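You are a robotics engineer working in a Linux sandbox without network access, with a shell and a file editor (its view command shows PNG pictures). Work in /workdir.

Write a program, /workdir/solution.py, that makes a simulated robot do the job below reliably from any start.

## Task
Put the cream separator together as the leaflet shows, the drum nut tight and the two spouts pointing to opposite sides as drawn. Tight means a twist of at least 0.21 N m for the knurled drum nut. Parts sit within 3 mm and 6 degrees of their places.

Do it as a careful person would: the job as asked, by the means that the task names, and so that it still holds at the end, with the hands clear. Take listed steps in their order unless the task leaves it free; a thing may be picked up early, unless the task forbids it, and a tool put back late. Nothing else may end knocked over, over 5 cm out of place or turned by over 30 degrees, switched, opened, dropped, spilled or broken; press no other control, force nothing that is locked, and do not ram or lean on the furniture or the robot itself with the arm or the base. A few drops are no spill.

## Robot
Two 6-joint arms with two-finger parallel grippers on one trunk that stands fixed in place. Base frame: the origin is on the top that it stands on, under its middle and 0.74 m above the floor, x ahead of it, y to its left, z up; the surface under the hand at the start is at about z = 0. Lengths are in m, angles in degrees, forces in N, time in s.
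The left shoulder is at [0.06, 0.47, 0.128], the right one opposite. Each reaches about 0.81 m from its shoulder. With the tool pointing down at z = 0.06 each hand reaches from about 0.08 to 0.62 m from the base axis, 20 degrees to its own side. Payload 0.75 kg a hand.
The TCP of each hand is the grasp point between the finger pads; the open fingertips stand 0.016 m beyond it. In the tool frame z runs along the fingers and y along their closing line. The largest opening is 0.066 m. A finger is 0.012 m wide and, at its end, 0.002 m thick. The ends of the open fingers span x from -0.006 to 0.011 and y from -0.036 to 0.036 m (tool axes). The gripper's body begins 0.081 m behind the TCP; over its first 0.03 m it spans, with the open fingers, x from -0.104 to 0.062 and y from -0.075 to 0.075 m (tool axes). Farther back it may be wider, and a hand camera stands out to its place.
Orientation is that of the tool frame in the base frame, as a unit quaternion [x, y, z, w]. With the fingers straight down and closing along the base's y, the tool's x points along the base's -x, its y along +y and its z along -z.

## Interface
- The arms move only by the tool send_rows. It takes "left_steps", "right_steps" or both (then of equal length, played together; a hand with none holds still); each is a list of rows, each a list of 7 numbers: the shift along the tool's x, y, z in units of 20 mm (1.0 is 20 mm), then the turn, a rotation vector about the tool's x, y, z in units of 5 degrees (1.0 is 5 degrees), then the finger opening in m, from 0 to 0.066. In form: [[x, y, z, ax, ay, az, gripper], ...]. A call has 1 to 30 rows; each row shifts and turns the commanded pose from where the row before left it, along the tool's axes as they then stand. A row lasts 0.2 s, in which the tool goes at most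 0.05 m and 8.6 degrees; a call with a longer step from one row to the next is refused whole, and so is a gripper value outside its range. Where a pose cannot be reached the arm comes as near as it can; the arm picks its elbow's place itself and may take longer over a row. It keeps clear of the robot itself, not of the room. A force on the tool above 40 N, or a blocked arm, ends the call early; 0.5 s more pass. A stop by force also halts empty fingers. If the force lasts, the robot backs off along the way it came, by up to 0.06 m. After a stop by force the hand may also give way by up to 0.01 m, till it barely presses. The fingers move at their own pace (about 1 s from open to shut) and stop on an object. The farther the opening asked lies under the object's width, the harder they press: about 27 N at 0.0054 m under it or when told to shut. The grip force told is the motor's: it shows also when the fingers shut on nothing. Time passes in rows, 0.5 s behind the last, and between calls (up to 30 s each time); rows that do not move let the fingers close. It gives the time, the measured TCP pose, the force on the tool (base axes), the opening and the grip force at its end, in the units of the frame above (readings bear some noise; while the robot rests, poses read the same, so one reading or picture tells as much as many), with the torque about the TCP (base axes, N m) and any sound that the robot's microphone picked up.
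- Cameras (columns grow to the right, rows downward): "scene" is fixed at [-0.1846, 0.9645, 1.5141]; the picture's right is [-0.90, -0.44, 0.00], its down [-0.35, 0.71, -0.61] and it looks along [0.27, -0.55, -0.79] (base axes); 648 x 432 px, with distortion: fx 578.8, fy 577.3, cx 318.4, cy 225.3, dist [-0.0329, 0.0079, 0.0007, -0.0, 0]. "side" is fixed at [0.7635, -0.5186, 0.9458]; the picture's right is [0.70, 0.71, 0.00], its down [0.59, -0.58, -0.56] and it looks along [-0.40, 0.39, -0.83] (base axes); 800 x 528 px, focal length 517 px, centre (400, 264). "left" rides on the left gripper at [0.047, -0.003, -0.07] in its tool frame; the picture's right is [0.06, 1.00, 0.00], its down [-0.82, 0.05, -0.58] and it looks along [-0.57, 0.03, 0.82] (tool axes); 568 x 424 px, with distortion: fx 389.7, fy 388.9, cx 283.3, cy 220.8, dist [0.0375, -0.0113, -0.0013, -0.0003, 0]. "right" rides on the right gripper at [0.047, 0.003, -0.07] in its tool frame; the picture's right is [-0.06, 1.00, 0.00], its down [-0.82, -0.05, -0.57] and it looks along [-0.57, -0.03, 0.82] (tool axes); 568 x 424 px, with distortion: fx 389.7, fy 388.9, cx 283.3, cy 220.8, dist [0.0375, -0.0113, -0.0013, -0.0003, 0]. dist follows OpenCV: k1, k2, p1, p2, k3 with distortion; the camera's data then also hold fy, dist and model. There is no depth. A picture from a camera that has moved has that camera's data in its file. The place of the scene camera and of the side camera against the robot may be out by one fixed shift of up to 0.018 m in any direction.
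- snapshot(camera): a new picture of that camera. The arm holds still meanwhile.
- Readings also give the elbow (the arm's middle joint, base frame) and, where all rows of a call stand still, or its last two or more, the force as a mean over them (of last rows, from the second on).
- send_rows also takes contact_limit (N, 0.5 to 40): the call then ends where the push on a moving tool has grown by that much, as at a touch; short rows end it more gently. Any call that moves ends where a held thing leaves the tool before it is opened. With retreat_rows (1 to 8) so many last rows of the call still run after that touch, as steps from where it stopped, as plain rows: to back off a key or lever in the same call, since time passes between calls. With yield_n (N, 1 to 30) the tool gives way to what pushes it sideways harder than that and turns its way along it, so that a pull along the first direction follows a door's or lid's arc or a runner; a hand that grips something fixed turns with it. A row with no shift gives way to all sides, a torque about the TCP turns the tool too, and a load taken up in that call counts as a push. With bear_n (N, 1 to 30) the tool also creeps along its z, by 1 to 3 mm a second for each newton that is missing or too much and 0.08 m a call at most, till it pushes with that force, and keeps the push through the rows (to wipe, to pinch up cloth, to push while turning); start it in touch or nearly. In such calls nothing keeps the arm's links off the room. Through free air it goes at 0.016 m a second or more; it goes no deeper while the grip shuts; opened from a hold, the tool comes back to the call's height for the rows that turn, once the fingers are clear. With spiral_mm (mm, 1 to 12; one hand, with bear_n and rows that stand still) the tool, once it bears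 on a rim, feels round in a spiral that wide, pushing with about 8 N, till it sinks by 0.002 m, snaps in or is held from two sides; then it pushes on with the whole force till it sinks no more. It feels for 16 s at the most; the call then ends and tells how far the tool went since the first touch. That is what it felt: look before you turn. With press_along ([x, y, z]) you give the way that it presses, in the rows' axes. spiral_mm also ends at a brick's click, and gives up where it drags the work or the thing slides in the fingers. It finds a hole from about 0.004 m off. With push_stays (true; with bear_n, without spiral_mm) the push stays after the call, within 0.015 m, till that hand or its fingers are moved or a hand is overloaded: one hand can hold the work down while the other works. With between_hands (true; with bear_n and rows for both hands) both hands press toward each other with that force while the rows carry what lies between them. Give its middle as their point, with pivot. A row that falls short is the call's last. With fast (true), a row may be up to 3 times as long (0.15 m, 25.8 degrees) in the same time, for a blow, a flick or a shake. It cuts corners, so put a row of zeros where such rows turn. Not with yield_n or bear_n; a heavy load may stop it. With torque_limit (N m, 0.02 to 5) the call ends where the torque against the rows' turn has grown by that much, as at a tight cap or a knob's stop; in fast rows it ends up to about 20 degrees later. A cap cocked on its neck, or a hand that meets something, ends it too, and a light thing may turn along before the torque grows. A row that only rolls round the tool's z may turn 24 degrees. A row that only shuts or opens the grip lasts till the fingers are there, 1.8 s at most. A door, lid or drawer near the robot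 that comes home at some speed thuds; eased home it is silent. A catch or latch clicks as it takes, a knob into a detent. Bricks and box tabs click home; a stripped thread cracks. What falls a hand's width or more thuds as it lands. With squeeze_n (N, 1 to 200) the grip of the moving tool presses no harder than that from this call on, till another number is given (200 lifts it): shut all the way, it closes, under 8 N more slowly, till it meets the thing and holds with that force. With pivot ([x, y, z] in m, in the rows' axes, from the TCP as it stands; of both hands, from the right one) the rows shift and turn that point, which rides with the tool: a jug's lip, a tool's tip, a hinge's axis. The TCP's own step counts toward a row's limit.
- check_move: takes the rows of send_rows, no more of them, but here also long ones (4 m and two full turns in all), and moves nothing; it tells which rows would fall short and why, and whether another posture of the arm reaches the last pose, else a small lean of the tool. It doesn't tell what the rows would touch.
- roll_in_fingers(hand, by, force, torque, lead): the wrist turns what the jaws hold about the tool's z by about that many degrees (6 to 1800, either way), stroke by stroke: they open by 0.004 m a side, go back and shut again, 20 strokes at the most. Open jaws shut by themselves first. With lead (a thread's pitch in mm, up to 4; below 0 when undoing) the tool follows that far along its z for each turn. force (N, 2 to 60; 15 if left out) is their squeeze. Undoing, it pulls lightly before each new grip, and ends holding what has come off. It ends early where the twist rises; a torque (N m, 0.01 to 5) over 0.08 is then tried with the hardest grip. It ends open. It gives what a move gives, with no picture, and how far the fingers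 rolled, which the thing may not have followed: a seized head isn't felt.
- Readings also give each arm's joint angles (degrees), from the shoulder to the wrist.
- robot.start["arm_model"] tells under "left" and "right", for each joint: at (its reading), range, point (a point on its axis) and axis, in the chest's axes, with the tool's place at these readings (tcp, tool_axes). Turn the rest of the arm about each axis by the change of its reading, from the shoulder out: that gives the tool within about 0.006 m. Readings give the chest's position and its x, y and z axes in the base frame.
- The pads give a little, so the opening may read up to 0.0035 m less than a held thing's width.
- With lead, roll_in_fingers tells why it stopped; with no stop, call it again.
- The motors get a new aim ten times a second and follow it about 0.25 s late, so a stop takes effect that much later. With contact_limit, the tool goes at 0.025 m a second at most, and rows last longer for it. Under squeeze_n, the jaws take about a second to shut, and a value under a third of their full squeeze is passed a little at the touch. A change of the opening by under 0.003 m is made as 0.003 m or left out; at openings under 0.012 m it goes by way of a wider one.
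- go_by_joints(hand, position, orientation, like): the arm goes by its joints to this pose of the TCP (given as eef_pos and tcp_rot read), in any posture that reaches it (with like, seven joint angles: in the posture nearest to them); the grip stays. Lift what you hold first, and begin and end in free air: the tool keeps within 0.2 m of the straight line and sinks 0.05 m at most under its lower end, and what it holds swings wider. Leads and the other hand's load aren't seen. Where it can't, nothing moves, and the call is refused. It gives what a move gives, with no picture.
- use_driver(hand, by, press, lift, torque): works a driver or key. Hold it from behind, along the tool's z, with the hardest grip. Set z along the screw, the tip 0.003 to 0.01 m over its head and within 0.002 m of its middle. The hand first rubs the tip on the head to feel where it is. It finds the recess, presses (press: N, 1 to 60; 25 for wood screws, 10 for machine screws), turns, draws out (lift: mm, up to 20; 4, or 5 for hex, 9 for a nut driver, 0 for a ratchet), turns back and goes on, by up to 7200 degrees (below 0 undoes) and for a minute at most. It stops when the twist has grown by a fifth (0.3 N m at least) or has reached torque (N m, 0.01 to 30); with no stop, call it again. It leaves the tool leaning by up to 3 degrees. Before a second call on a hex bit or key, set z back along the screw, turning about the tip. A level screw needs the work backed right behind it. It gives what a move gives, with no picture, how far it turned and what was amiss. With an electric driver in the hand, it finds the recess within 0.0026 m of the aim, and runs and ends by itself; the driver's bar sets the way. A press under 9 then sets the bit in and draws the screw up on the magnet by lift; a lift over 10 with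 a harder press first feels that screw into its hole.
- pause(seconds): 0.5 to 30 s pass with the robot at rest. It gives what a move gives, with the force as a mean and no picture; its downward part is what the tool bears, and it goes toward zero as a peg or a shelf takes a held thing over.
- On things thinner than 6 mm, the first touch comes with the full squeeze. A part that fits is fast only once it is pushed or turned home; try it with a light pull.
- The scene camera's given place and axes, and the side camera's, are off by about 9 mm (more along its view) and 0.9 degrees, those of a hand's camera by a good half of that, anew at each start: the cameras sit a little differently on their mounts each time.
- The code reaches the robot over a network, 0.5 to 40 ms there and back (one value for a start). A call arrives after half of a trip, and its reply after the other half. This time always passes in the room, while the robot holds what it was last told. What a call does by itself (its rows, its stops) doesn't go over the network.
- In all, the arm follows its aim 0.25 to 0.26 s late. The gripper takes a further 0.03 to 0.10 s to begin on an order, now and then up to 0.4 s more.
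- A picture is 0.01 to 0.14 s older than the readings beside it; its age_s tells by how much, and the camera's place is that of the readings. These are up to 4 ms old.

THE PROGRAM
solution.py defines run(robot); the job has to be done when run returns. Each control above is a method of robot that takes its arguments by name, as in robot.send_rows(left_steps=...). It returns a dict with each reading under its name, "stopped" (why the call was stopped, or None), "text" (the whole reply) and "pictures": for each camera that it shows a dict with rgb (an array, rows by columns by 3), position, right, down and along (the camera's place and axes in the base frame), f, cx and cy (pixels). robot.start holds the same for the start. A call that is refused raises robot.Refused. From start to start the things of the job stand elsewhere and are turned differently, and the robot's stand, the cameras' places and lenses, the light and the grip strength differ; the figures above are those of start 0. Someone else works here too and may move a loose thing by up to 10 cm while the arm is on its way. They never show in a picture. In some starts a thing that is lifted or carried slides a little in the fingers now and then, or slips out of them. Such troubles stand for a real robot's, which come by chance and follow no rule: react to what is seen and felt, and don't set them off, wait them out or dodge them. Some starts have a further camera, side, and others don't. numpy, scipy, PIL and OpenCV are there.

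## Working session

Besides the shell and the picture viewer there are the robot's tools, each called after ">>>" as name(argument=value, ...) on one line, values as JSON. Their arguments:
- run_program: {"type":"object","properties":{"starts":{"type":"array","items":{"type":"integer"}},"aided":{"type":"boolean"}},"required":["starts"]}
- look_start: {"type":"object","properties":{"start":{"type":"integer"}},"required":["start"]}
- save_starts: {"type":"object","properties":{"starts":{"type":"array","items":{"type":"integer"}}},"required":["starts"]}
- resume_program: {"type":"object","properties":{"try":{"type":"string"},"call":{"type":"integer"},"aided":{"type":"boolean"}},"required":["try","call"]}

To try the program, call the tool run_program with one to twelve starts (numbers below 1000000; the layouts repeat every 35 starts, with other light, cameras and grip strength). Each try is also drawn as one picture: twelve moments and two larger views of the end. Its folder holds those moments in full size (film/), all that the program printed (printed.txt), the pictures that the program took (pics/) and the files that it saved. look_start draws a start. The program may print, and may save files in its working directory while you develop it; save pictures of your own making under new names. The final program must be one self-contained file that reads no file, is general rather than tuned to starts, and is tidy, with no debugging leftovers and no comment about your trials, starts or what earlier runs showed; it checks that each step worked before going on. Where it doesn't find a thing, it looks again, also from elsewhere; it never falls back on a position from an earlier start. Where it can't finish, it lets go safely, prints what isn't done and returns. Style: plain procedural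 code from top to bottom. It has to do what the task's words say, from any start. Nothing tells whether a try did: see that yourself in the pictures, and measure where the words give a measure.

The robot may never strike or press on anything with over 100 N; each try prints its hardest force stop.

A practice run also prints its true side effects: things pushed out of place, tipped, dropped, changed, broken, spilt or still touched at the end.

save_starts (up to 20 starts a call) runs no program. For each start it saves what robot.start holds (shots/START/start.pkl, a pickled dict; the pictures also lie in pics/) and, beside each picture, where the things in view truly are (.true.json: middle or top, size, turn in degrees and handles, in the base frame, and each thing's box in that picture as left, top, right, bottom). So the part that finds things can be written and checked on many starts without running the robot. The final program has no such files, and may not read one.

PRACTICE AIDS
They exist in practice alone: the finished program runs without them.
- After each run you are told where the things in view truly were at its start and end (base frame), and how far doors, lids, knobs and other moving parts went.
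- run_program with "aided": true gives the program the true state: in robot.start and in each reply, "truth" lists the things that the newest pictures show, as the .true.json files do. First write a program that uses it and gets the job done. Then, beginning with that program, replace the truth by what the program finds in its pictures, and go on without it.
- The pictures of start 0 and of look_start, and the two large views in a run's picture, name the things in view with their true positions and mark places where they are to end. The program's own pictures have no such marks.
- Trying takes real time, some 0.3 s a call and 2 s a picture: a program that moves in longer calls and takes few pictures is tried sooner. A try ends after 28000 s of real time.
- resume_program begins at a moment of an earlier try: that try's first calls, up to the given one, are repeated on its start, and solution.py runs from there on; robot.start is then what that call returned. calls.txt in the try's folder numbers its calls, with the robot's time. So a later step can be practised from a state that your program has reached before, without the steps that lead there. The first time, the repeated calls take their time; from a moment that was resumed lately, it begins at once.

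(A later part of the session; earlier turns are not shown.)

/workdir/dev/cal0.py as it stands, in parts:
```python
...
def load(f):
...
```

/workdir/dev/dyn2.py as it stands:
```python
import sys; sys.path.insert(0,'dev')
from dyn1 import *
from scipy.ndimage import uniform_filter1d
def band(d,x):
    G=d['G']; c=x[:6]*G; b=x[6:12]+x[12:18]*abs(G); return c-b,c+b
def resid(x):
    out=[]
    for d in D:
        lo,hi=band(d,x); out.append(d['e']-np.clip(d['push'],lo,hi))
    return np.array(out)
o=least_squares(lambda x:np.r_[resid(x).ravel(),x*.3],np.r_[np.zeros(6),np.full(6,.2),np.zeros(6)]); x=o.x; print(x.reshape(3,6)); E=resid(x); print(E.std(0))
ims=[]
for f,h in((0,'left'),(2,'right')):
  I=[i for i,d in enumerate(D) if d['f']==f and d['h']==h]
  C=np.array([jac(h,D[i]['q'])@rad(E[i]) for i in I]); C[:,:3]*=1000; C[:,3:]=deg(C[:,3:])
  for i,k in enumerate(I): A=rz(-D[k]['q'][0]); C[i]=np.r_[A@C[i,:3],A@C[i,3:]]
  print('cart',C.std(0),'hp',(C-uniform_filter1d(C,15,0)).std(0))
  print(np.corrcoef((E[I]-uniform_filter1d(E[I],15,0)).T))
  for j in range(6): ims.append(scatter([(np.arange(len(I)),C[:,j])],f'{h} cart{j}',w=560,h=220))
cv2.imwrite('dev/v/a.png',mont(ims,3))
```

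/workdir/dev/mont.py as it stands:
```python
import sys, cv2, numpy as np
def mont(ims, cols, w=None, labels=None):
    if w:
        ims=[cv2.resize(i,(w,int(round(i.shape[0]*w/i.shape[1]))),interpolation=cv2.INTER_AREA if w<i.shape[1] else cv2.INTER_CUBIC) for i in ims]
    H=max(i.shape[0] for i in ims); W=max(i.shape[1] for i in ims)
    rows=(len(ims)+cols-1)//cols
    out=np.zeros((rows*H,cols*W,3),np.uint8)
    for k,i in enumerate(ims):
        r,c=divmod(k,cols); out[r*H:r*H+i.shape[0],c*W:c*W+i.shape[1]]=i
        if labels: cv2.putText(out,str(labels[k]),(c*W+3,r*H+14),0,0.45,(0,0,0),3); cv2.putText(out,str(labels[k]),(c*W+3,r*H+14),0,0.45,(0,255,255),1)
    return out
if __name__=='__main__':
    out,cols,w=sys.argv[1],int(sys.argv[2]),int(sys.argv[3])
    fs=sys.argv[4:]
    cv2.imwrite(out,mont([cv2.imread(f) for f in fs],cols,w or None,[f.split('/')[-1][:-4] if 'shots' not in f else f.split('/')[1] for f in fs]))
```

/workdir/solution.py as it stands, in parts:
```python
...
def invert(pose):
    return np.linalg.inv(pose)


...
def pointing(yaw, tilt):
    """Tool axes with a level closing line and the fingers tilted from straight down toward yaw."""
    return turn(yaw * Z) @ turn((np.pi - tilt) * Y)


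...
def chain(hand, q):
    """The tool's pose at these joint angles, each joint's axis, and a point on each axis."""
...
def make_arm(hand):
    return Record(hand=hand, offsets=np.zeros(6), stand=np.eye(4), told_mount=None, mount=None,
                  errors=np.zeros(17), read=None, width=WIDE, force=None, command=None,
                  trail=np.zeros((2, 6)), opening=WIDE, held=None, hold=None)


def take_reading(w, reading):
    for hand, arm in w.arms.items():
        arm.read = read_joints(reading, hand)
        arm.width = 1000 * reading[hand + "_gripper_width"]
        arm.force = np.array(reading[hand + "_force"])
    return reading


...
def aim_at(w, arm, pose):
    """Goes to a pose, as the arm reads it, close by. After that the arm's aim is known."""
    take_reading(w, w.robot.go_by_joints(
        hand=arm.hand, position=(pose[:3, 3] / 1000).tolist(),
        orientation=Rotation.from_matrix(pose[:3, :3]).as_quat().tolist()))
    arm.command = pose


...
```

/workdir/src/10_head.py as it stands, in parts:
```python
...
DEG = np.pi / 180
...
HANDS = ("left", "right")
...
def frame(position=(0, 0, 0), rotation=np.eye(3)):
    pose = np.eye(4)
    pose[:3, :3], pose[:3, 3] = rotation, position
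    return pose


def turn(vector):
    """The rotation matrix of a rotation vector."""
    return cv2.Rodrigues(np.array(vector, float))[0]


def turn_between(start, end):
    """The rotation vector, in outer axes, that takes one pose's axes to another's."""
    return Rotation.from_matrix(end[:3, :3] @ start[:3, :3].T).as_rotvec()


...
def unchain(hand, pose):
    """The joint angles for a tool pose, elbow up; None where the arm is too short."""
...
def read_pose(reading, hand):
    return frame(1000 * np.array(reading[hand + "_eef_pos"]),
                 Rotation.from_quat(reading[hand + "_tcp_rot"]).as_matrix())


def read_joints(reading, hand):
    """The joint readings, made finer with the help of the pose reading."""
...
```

```bash
cd /workdir; cat runs/008_start13/settle.txt; tail -8 runs/008_start30/settle.txt; python3 -c "
import cv2,sys,glob
sys.path.insert(0,'dev')
from mont import mont
fs=sorted(f for f in glob.glob('runs/008_start13/pics/*t.png') if '000_' not in f)
cv2.imwrite('dev/v/b.png',mont([cv2.imread(f)[::-1,::-1] for f in fs],5,400,[f[-13:] for f in fs]))
"; cat runs/008_start13/pics/007_left.json; head -12 runs/008_start13/calls.txt
```

```text
left [0, 0, -10] [1.15 0.11 0.39 0.18] [ 0.59 -0.39  0.51  0.14] [ 0.41 -0.42 -0.59  0.11] [-0.98  1.47 -0.48  0.43]
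left [1, -1, -3] [ 2.23 -1.68  4.    0.76] [ 0.62 -0.4   2.93  0.2 ] [-0.15  0.02  0.31  0.17] [-0.46  0.26 -1.42  0.26]
left [0, 0, -4] [0.55 0.03 0.09 0.26] [-0.05  0.94 -3.02  0.33] [ 0.15 -0.65  0.    0.16] [ 1.06  0.94 -0.27  0.21]
left [0, 0, -15] [ 0.55 -1.14  1.89  0.63] [-0.59 -0.12  0.99  0.21] [-0.33 -1.27 -0.33  0.33] [-0.24  0.3  -0.69  0.24]
left [-1, 0.5, 0] [ 0.44 -0.26  0.02  0.05] [-0.34 -0.39  0.01  0.13] [1.04 1.42 0.   0.35] [0.52 0.16 0.1  0.09]
left [0, 0, -4] [-0.83  0.53 -3.21  0.33] [-0.75  0.34 -0.08  0.35] [-1.16  0.67  0.29  0.57] [ 0.28 -1.07  1.57  0.4 ]
left [0, 0, 12] [ 0.09  0.64 -4.29  0.3 ] [ 0.03 -0.44 -0.63  0.28] [-0.13 -0.37  5.4   0.24] [ 1.23 -0.59  3.7   0.42]
left [0, 0, -10] [-0.05  0.33  1.78  0.19] [-0.47  0.09 -4.1   0.21] [-0.28 -0.03 -2.83  0.2 ] [-0.42 -0.05  0.1   0.18]
right [0, 0, -10] [-0.02  0.2  -0.09  0.12] [-0.12  0.2  -0.28  0.08] [-0.04  0.28 -0.19  0.1 ] [ 0.15 -0.05 -0.28  0.14]
right [1, -1, -3] [-1.44  0.56  1.    0.09] [-0.04 -0.91 -1.52  0.4 ] [-0.04 -0.91 -1.62  0.4 ] [-0.35 -0.52 -1.51  0.17]
right [0, 0, -4] [ 0.05  0.37 -0.19  0.27] [-0.12  1.08  1.73  0.34] [ 1.34 -0.23  2.4   0.47] [-0.15 -0.44  1.4   0.37]
right [0, 0, -15] [-0.03 -0.01  2.    0.42] [-0.64 -0.37 -1.51  0.22] [-0.76  0.41 -0.21  0.39] [-1.16  0.65  0.91  0.22]
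right [-1, 0.5, 0] [ 0.14  0.22 -0.81  0.2 ] [0.13 1.05 3.78 0.36] [0.55 0.3  1.51 0.22] [0.87 0.06 1.31 0.29]
right [0, 0, -4] [ 0.19 -0.91 -1.79  0.31] [ 0.21 -0.6  -1.88  0.12] [ 0.39 -0.19 -1.8   0.08] [-0.93  0.25  1.58  0.15]
right [0, 0, 12] [-0.12 -0.    1.2   0.19] [0.17 0.41 0.49 0.18] [0.02 0.35 0.6  0.2 ] [ 0.25 -0.44 -1.4   0.19]
right [0, 0, -10] [-0.06  0.46  1.01  0.51] [-0.55 -0.25 -2.71  0.53] [ 0.61 -0.53 -1.77  0.23] [ 0.04 -0.72 -1.85  0.34]
right [0, 0, -10] [-0.26  0.13  3.4   0.07] [ 0.84  0.05 -3.4   0.19] [-0.19  0.81 -0.09  0.18] [-0.02  0.29  2.68  0.19]
right [1, -1, -3] [-0.74  0.68  3.63  0.19] [ 0.81 -1.71 -5.    0.24] [ 0.37 -0.54 -1.49  0.23] [-0.15  0.67  1.11  0.2 ]
right [0, 0, -4] [ 0.35 -0.2   2.89  0.03] [0.1  0.03 0.22 0.14] [0.04 0.47 0.1  0.23] [-0.23 -0.73 -0.77  0.3 ]
right [0, 0, -15] [0.26 0.37 1.9  0.25] [-1.01  0.54 -0.61  0.39] [-0.57  0.47 -0.31  0.29] [ 0.96 -0.31  0.09  0.48]
right [-1, 0.5, 0] [ 0.48 -1.   -0.87  0.36] [-0.02  0.67 -0.19  0.24] [-0.14  0.88  0.11  0.47] [ 0.16 -0.8   0.09  0.22]
right [0, 0, -4] [-1.05 -0.51 -0.5   0.28] [0.13 0.92 0.3  0.33] [ 0.46  0.16 -0.03  0.23] [-0.3   0.61  0.08  0.18]
right [0, 0, 12] [-0.3  -0.09  1.01  0.1 ] [ 0.16 -0.43 -0.7   0.18] [-0.72  0.57 -1.8   0.29] [0.33 1.02 1.88 0.33]
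right [0, 0, -10] [ 0.94 -0.07  3.7   0.29] [ 0.17 -1.16 -2.1   0.37] [-0.62 -0.21 -2.51  0.4 ] [-0.72 -0.05  1.08  0.61]
1 0.8 s go_by_joints
2 1.6 s go_by_joints
3 4.1 s send_rows
4 6.6 s send_rows
5 8.9 s send_rows
6 11.3 s send_rows
7 12.8 s send_rows
8 12.8 s snapshot
9 15.2 s send_rows
10 15.2 s snapshot
11 17.5 s send_rows
12 17.5 s snapshotcat: runs/008_start13/pics/007_left.json: No such file or directory
```

View /workdir/dev/v/b.png

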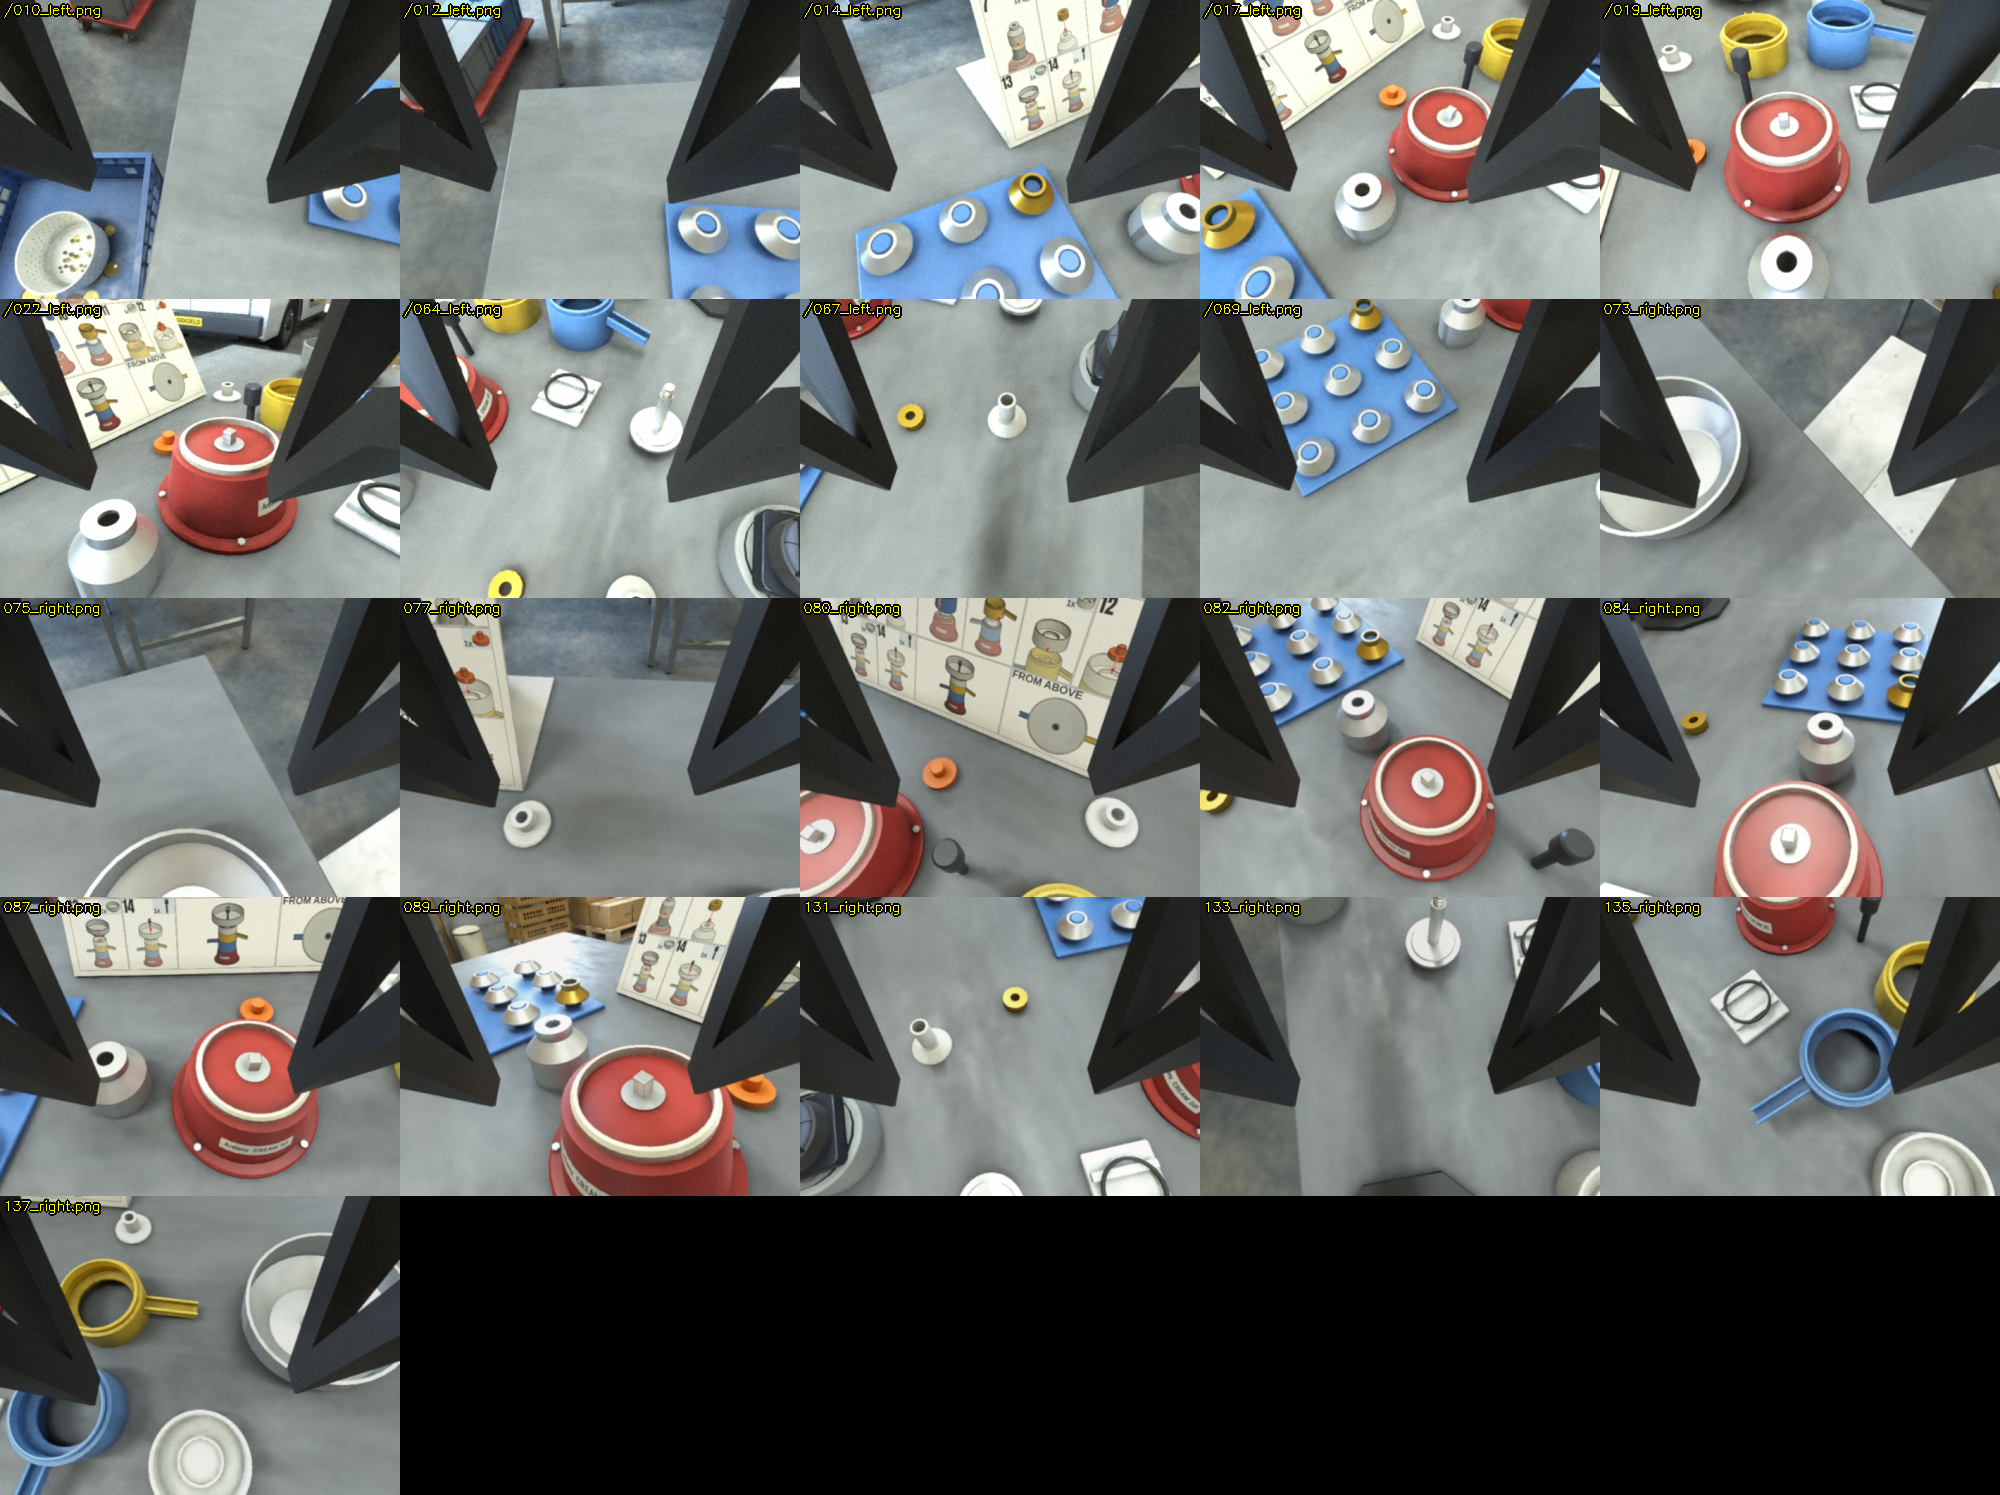

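```bash
cd /workdir; for d in runs/008_*; do echo $d $(stat -c %y $d/pics/000_left.png | cut -c12-19) $(stat -c %y $d/log.pkl | cut -c12-19); done; cat > dev/logs.py <<'EOF'
import sys; sys.path.insert(0,'/workdir'); sys.path.insert(0,'/workdir/dev')
import glob,pickle
exec(''.join(open(f).read() for f in sorted(glob.glob('/workdir/src/*.py'))))
np.set_printoptions(precision=2,suppress=True,linewidth=220)
def trace(f):
    L=pickle.load(open(f+'/log.pkl','rb')); cmd={}; out=[]
    for l in L:
        a=l['args']
        if l['r'] is None: continue
        if l['name']=='go_by_joints':
            h=a['hand']; cmd[h]=frame(np.array(a['position'])*1000,Rotation.from_quat(a['orientation']).as_matrix()); out.append(dict(n=l['n'],h=h,aims=[unchain(h,cmd[h])],q=read_joints(l['r'],h),r=l['r'],args=a))
        if l['name']=='send_rows':
            for h in HANDS:
                if h+'_steps' in a:
                    aims=[]
                    for r in a[h+'_steps']:
                        cmd[h]=cmd.get(h,read_pose(L[0]['r'],h))@frame(np.array(r[:3])*20,turn(np.array(r[3:6])*5*DEG)); aims.append(unchain(h,cmd[h]))
                    out.append(dict(n=l['n'],h=h,aims=aims,q=read_joints(l['r'],h),r=l['r'],args=a))
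    return out
EOF
python3 - <<'EOF'
import sys; sys.path.insert(0,'/workdir/dev')
from logs import *
T=[t for t in trace('runs/008_start30') if t['h']=='right']
i0=[i for i,t in enumerate(T) if len(t['aims'])<6][1]
for a,b in zip(T[i0-1:i0+32],T[i0:]):
    print(b['n'],len(b['aims']),'dc',(b['aims'][-1]-a['aims'][-1])/DEG,'dq',(b['q']-a['q'])/DEG,'e',(b['aims'][-1]-b['q'])/DEG)
print(b['q']/DEG)
EOF
```

```text
runs/008_start0 00:00:00 16:58:43
runs/008_start13 00:00:00 17:06:47
runs/008_start16 00:00:00 17:06:21
runs/008_start18 00:00:00 17:06:50
runs/008_start25 00:00:00 17:06:30
runs/008_start30 00:00:00 17:07:07
76 5 dc [-0.04 -2.44  2.66  0.07 -2.22  0.38] dq [-0.01 -0.02  1.31  0.08 -1.41  0.18] e [-0.2  -2.76  0.49  0.17 -0.89  0.01]
77 3 dc [-0.02  1.2   0.51 -0.12 -0.51 -0.31] dq [-0.09  0.01  1.33 -0.02 -1.47 -0.03] e [-0.14 -1.56 -0.32  0.07  0.07 -0.27]
78 3 dc [ 0.36  0.   -1.2   0.12  0.7  -0.05] dq [ 0.12  0.01 -0.65  0.03  0.64 -0.11] e [ 0.1  -1.57 -0.87  0.16  0.13 -0.2 ]
79 3 dc [-0.31 -1.2  -0.03 -0.12  0.16  0.28] dq [-0.01 -0.06 -0.44 -0.11  0.5   0.22] e [-0.2  -2.71 -0.47  0.15 -0.2  -0.14]
80 4 dc [-0.2  -0.02  1.35  0.19 -0.8  -0.42] dq [-0.04 -0.06  0.48 -0.07 -0.38 -0.07] e [-0.37 -2.68  0.4   0.41 -0.63 -0.49]
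81 3 dc [-0.14  2.37  0.47  0.2  -0.42 -0.22] dq [-0.38  0.01  1.54  0.36 -1.22 -0.42] e [-0.13 -0.32 -0.67  0.25  0.17 -0.29]
82 4 dc [ 0.45  0.03 -0.83 -0.43  0.38  0.33] dq [ 0.13  0.11 -0.83 -0.08  0.65 -0.1 ] e [ 0.18 -0.39 -0.67 -0.1  -0.11  0.14]
83 3 dc [ 0.06 -2.36 -0.1  -0.02  0.03  0.2 ] dq [ 0.12 -0.01 -0.41 -0.03  0.19  0.11] e [ 0.12 -2.74 -0.36 -0.09 -0.27  0.23]
84 4 dc [-0.34 -0.05  0.94  0.18 -0.62  0.12] dq [-0.09 -0.05  0.49  0.01 -0.38  0.07] e [-0.13 -2.74  0.08  0.08 -0.51  0.27]
85 3 dc [ 0.3   1.17  0.45  0.   -0.43  0.06] dq [ 0.   -0.07  0.65  0.09 -0.68  0.03] e [ 0.17 -1.49 -0.12 -0.01 -0.26  0.3 ]
86 3 dc [ 0.03  1.18 -0.39 -0.18  0.17  0.03] dq [ 0.02  0.01  0.04  0.03 -0.14 -0.03] e [ 0.18 -0.32 -0.55 -0.22  0.04  0.36]
87 3 dc [ 0.01  0.05 -0.11 -0.11  0.22  0.05] dq [ 0.04  0.06 -0.05 -0.29  0.42  0.02] e [ 0.15 -0.33 -0.61 -0.04 -0.16  0.4 ]
88 6 dc [-0.31  0.1   3.13  0.46 -3.08  0.06] dq [ 0.    0.16  2.17  0.08 -2.59  0.37] e [-0.16 -0.39  0.34  0.35 -0.64  0.09]
89 3 dc [-0.02 -2.4   0.35  0.06 -0.28 -0.71] dq [-0.05 -0.05  0.52  0.52 -0.38 -0.58] e [-0.13 -2.75  0.17 -0.11 -0.54 -0.04]
90 3 dc [ 0.31  1.18 -0.85 -0.4   0.44  0.47] dq [ 0.   -0.03  0.02 -0.13 -0.09  0.01] e [ 0.18 -1.54 -0.69 -0.38 -0.01  0.43]
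91 3 dc [ 0.02  1.18 -0.08 -0.25  0.09  0.22] dq [ 0.1   0.05 -0.14 -0.87  0.07  0.71] e [ 0.09 -0.41 -0.63  0.24  0.01 -0.06]
92 3 dc [ 0.07 -2.41  0.94  0.23  0.01 -0.32] dq [ 0.06 -0.06  0.22  0.15  0.08 -0.21] e [ 0.1  -2.76  0.09  0.32 -0.05 -0.18]
93 3 dc [-0.13 -0.01 -0.83  0.28 -0.55 -0.06] dq [-0.   -0.01 -0.02  0.46 -0.3   0.  ] e [-0.02 -2.76 -0.71  0.14 -0.31 -0.24]
94 3 dc [-0.    1.17 -0.06 -0.13  0.51 -0.07] dq [-0.06 -0.02 -0.02  0.28 -0.01 -0.59] e [ 0.04 -1.57 -0.75 -0.27  0.22  0.28]
95 3 dc [ 0.12  0.   -0.05 -0.32  0.21  0.25] dq [ 0.02 -0.01 -0.08 -0.48  0.44  0.37] e [ 0.14 -1.56 -0.72 -0.1  -0.02  0.16]
96 4 dc [ 0.03  1.23  1.53  0.35 -1.25  0.11] dq [ 0.09  0.03  0.8   0.07 -0.71  0.09] e [ 0.07 -0.35  0.    0.17 -0.56  0.18]
97 3 dc [-0.27  0.04 -0.84  0.01 -0.16  0.04] dq [-0.01  0.03 -0.04  0.   -0.53  0.25] e [-0.19 -0.34 -0.79  0.18 -0.18 -0.03]
98 3 dc [-0.04  0.02 -0.05  0.01  0.53  0.01] dq [-0.08  0.15 -0.27  0.02  0.46 -0.01] e [-0.15 -0.46 -0.57  0.17 -0.11 -0.01]
99 3 dc [ 0.26 -2.42  0.8  -0.16 -0.27 -0.15] dq [ 0.03 -0.03  0.02  0.19  0.   -0.32] e [ 0.09 -2.86  0.21 -0.18 -0.38  0.15]
100 5 dc [-0.12 -0.21 -2.72 -0.14  2.38 -0.03] dq [-0.01 -0.28 -2.01 -0.09  2.26  0.  ] e [-0.02 -2.78 -0.5  -0.23 -0.27  0.11]
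101 3 dc [ 0.12  2.4   0.79 -0.09 -0.27  0.08] dq [ 0.01  0.02  0.28 -0.21 -0.29 -0.02] e [ 0.1  -0.41  0.   -0.11 -0.24  0.21]
102 3 dc [-0.12  0.02 -0.7   0.38  0.12  0.09] dq [ 0.    0.11  0.02  0.41 -0.08  0.02] e [-0.02 -0.49 -0.72 -0.14 -0.04  0.28]
103 3 dc [-0.   -2.38 -0.16 -0.3   0.15  0.08] dq [ 0.    0.01 -0.65 -0.2   0.37  0.29] e [-0.03 -2.88 -0.22 -0.25 -0.26  0.07]
104 5 dc [-0.    1.22  2.46 -0.1  -2.03 -0.13] dq [ 0.01 -0.02  1.59 -0.41 -1.53  0.01] e [-0.04 -1.64  0.65  0.06 -0.76 -0.06]
105 3 dc [ 0.    1.19  0.49  0.14 -0.4  -0.15] dq [ 0.03 -0.    1.02 -0.11 -0.69  0.09] e [-0.07 -0.45  0.12  0.31 -0.47 -0.29]
106 3 dc [-0.12  0.03 -0.84  0.31  0.44 -0.21] dq [-0.03  0.12 -0.13  0.49  0.08 -0.  ] e [-0.16 -0.54 -0.59  0.13 -0.11 -0.5 ]
107 3 dc [ 0.12 -2.41 -0.22 -0.23  0.09 -0.21] dq [ 0.02 -0.32 -0.05  0.01 -0.04 -0.88] e [-0.05 -2.63 -0.76 -0.1   0.02  0.16]
108 10 dc [22.3  -4.78 -7.23  0.55 45.65 -0.45] dq [22.03 -4.44 -8.08  0.38 45.77 -0.21] e [ 0.22 -2.97  0.09  0.07 -0.1  -0.07]
[ 74.88  23.31  57.56   0.09 107.22   0.11]
```

```bash
cd /workdir; python3 - <<'EOF'
import sys; sys.path.insert(0,'/workdir/dev')
from logs import *
for k in (35,):
  L=[l for l in pickle.load(open(f'runs/006_start{k}/log.pkl','rb')) if l.get('tag')=='step']
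  for l in L:
    c=frame(l['p']*1000,l['R']); q=read_joints(l['r'],'right'); p=read_pose(l['r'],'right'); print((unchain('right',c)-q)/DEG, p[:3,3]-c[:3,3], turn_between(c,p)/DEG, l['r']['right_force'])
  print(q/DEG)
T=trace('runs/008_start30'); print(T[40]['r']['text'])
EOF
```

```text
[ 0.23  1.12 -0.65 -0.18  0.24  0.45] [-0.57 -3.12  5.67] [ 0.67 -0.35  0.18] [-4.4, -7.1, -3.4]
[ 0.18  1.1  -0.65  0.15  0.41  0.3 ] [ 0.37 -3.03  5.55] [ 0.61 -0.77  0.07] [-3.5, -5.6, -2.0]
[ 0.34  0.97 -0.54 -0.26  0.32  0.46] [ 0.43 -2.83  5.02] [ 0.78 -0.33  0.08] [-4.5, -7.5, -3.4]
[ 0.27  0.97 -0.54 -0.03  0.38  0.34] [ 0.7  -2.71  5.08] [ 0.73 -0.5   0.09] [-3.6, -7.1, -3.8]
[ 0.27  0.77 -0.2   0.04 -0.05  0.36] [ 0.99 -2.88  5.15] [ 0.44 -0.4   0.06] [-4.8, -7.8, -3.9]
[ 0.1   0.84 -0.29  0.06  0.15  0.21] [-0.01 -1.93  5.41] [ 0.6  -0.48  0.08] [-3.0, -5.8, -2.4]
[-0.05  0.58 -0.03 -0.47 -0.09  0.06] [-2.41  0.12  4.55] [0.71 0.1  0.1 ] [-2.6, -2.1, 0.3]
[-0.2   0.33  0.21 -0.15 -0.14 -0.09] [-2.    0.99  3.88] [ 0.54 -0.09  0.11] [0.8, 1.6, 1.2]
[-0.07  0.08  0.48 -0.4  -0.4  -0.06] [-1.57  1.17  3.22] [ 0.39  0.25 -0.05] [0.8, 0.8, 0.4]
[-0.04 -0.14  0.29 -0.52 -0.34 -0.09] [-1.83  1.07  0.25] [ 0.29  0.48 -0.06] [1.4, 4.0, 2.3]
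[-0.03 -0.38  0.27 -0.46 -0.21 -0.06] [-1.17  1.48 -1.73] [ 0.03  0.51 -0.1 ] [2.6, 6.3, 2.5]
[-0.1  -0.61  0.39 -0.43 -0.3   0.42] [-1.3  2.1 -3. ] [-0.15  0.55  0.49] [4.5, 6.1, 3.4]
[-0.03 -0.82 -0.03 -0.47  0.11  0.36] [-0.91  2.04 -6.98] [-0.34  0.73  0.36] [5.3, 7.6, 3.2]
[ 0.06 -0.93  0.04 -0.59 -0.02  0.38] [-0.61  1.79 -7.56] [-0.37  0.86  0.23] [4.7, 8.8, 2.0]
[-0.18 -1.15  0.29 -0.36 -0.27  0.16] [-1.4   2.75 -8.04] [-0.73  0.84  0.28] [5.1, 7.2, 1.6]
[-0.08 -1.06  0.35 -0.5  -0.43  0.11] [-1.37  2.23 -7.02] [-0.65  1.02  0.16] [4.9, 8.4, 2.6]
[-0.04 -0.82  0.06 -0.46 -0.02  0.05] [-0.92  2.02 -6.51] [-0.37  0.79  0.02] [5.8, 7.9, 1.8]
[-0.08 -0.97  0.2  -0.32 -0.25  0.1 ] [-0.86  1.83 -7.09] [-0.61  0.8   0.13] [4.8, 7.9, 2.0]
[ 0.17 -0.7  -0.09 -0.13  0.02  0.35] [ 1.08 -0.08 -6.31] [-0.59  0.42  0.14] [3.9, 6.1, 2.5]
[ 0.28 -0.45 -0.36 -0.32  0.28  0.42] [ 1.03 -0.57 -5.72] [-0.26  0.45  0.15] [0.0, -0.5, -2.7]
[ 0.21 -0.2  -0.53 -0.14  0.43  0.34] [ 0.9  -0.95 -4.54] [-0.12  0.12  0.06] [-1.5, -1.4, -3.0]
[ 0.14  0.07 -0.73  0.1   0.48  0.21] [ 0.59 -1.71 -3.36] [-0.18 -0.06  0.07] [0.0, -1.0, -1.1]
[ 0.17  0.31 -0.33  0.13  0.02  0.34] [ 0.59 -2.36  0.62] [ 0.01 -0.24  0.1 ] [-2.5, -5.6, -3.9]
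[ 0.19  0.56 -0.55  0.07  0.28  0.39] [ 0.5 -2.5  1.6] [ 0.26 -0.27  0.14] [0.0, -1.7, -2.5]
[ 0.25  0.81 -0.53 -0.1   0.21  0.56] [ 0.13 -2.82  3.67] [ 0.51 -0.3   0.28] [-4.5, -5.8, -3.8]
[ 0.19  1.05 -0.74  0.17  0.48  0.4 ] [ 0.47 -3.13  4.65] [ 0.56 -0.68  0.18] [-3.5, -4.1, -2.2]
[56.03 15.34 75.01 -0.68 79.41  5.92]
t: 61.6
left_eef_pos: [0.41, -0.01, 0.1759]
left_tcp_rot: [0.428, 0.877, -0.095, 0.195]
left_force: [8.5, -11.6, 2.5]
left_moment: [0.15, 0.07, 0.01]
left_gripper_width: 0.066
left_grip_force: 0.1
left_joint angles: [54.3, 31.9, 0.0, 57.0, -1.2, 66.0, 2.5]
left_elbow: [0.182, 0.3, 0.351]
right_eef_pos: [0.3179, -0.4707, 0.2605]
right_tcp_rot: [0.001, 1.0, 0.002, 0.008]
right_force: [0.6, 0.2, 1.3]
right_moment: [-0.01, 0.03, 0.01]
right_gripper_width: 0.066
right_grip_force: 0.1
right_joint angles: [-0.3, -19.4, 0.0, 103.8, 0.2, 94.9, -0.3]
right_elbow: [0.016, -0.47, 0.431]
left joints allow a turn about the tool's z of: [170.0, -170.0]
chest position: [-0.0, 0.0, 0.128]
chest axes: [[1.0, 0.0, 0.0], [0.0, 1.0, 0.0], [0.0, 0.0, 1.0]]
```

```bash
cd /workdir; python3 dev/dyn2.py; cat > dev/exp4.py <<'EOF'

def run(robot):
    w = Record(robot=robot, arms={h: make_arm(h) for h in HANDS}); take_reading(w, robot.start)
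    L, R = w.arms['left'], w.arms['right']
    aim_at(w, L, frame([330, 250, 250], pointing(-35 * DEG, 10 * DEG))); aim_at(w, R, frame([450, -250, 230], pointing(30 * DEG, 15 * DEG)))
    qc = {h: unchain(h, w.arms[h].command) for h in HANDS}
    def go(dq, n=1, still=0, **kw):
        st = {}
        for h in HANDS:
            a = w.arms[h]; st[h + '_steps'] = []
            for i in range(n):
                qc[h] = qc[h] + np.array(dq) * DEG; p = chain(h, qc[h])[0]; d = invert(a.command) @ p; a.command = p
                st[h + '_steps'].append(np.r_[d[:3, 3] / 20, Rotation.from_matrix(d[:3, :3]).as_rotvec() / 5 / DEG, .066].round(9).tolist())
            st[h + '_steps'] += [[0, 0, 0, 0, 0, 0, .066]] * still
        robot.send_rows(**st, **kw)
    u = np.array([1, 1, 1, 1, -1, 1.])
    go(-u, 3); go(u * .5, 8)
    for i in range(8): go(0 * u)
    for i in range(3): robot.pause(seconds=1)
    for i in range(20): go(.03 * u)
    for i in range(12): go(.3 * u)
    for i in range(8): go(-.1 * u, 10)
    for i in range(10): go(-.3 * u, 1, contact_limit=35)
    for i in range(10): go(.4 * u, 1, 3)
    for i in range(12): go([0, (-1.5, 1.5)[i % 2], 0, 0, 0, 0], 1 if i < 6 else 2)
EOF
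cat src/*.py dev/exp4.py dev/harness.py > solution.py
```

```text
[[ 0.   -0.22 -0.11 -1.02 -0.71 -0.  ]
 [ 0.17  0.49  0.82  0.16  0.33  0.23]
 [ 0.    0.1  -0.09  0.03 -0.01  0.  ]]
[0.17 0.13 0.25 0.19 0.27 0.24]
cart [0.69 0.51 0.97 0.13 0.21 0.16] hp [0.59 0.45 0.84 0.13 0.19 0.15]
[[ 1.    0.04 -0.09 -0.66 -0.1   0.55]
 [ 0.04  1.   -0.26  0.05  0.26 -0.03]
 [-0.09 -0.26  1.    0.16 -0.35 -0.04]
 [-0.66  0.05  0.16  1.    0.05 -0.55]
 [-0.1   0.26 -0.35  0.05  1.   -0.14]
 [ 0.55 -0.03 -0.04 -0.55 -0.14  1.  ]]
cart [0.75 0.94 1.22 0.13 0.22 0.16] hp [0.69 0.74 1.1  0.13 0.21 0.15]
[[ 1.    0.1   0.08 -0.5   0.03  0.55]
 [ 0.1   1.   -0.22  0.05  0.09  0.07]
 [ 0.08 -0.22  1.   -0.06 -0.42  0.04]
 [-0.5   0.05 -0.06  1.    0.12 -0.51]
 [ 0.03  0.09 -0.42  0.12  1.   -0.03]
 [ 0.55  0.07  0.04 -0.51 -0.03  1.  ]]
```

>>> run_program(starts=[1])

```text
start 1: the program ran to its end; ended at 91 s after 87 calls; force stops 0; side effects: none; picture: runs/009_start1/film.png
truly, at the start (base frame, m): drum bottom middle [0.149, -0.037, 0.05], turned -179.0 degrees; drum seal middle [0.257, -0.025, 0.018], turned -102.0 degrees; milk distributor middle [0.38, 0.045, 0.027], turned -110.0 degrees; cone disc middle [0.265, 0.335, 0.028], turned -83.0 degrees; cone disc middle [0.275, 0.255, 0.028], turned -83.0 degrees; cone disc middle [0.285, 0.176, 0.028], turned -83.0 degrees; cone disc middle [0.344, 0.345, 0.028], turned -83.0 degrees; cone disc middle [0.354, 0.266, 0.028], turned -83.0 degrees; cone disc middle [0.364, 0.186, 0.028], turned -83.0 degrees; cone disc middle [0.423, 0.355, 0.028], turned -83.0 degrees; cone disc middle [0.433, 0.276, 0.028], turned -83.0 degrees; brass top disc middle [0.444, 0.196, 0.032], turned -83.0 degrees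; drum hood middle [0.486, 0.033, 0.031], turned -70.0 degrees; skim milk spout middle [0.17, -0.261, 0.034], turned -177.0 degrees; cream spout middle [0.45, -0.295, 0.027], turned -103.0 degrees; float chamber middle [0.232, -0.515, 0.019], turned 53.0 degrees
truly, at the end (base frame, m): drum bottom middle [0.149, -0.037, 0.05], turned -179.0 degrees; drum seal middle [0.257, -0.025, 0.018], turned -102.0 degrees; milk distributor middle [0.38, 0.045, 0.027], turned -110.0 degrees; cone disc middle [0.265, 0.335, 0.028], turned -83.0 degrees; cone disc middle [0.275, 0.255, 0.028], turned -83.0 degrees; cone disc middle [0.285, 0.176, 0.028], turned -83.0 degrees; cone disc middle [0.344, 0.345, 0.028], turned -83.0 degrees; cone disc middle [0.354, 0.266, 0.028], turned -83.0 degrees; cone disc middle [0.364, 0.186, 0.028], turned -83.0 degrees; cone disc middle [0.423, 0.355, 0.028], turned -83.0 degrees; cone disc middle [0.433, 0.276, 0.028], turned -83.0 degrees; brass top disc middle [0.444, 0.196, 0.032], turned -83.0 degrees; drum hood middle [0.486, 0.033, 0.031], turned -70.0 degrees; skim milk spout middle [0.17, -0.261, 0.034], turned -177.0 degrees; cream spout middle [0.45, -0.295, 0.027], turned -103.0 degrees; float chamber middle [0.232, -0.515, 0.019], turned 53.0 degrees
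calls 87 t 91.4 cpu 1
```

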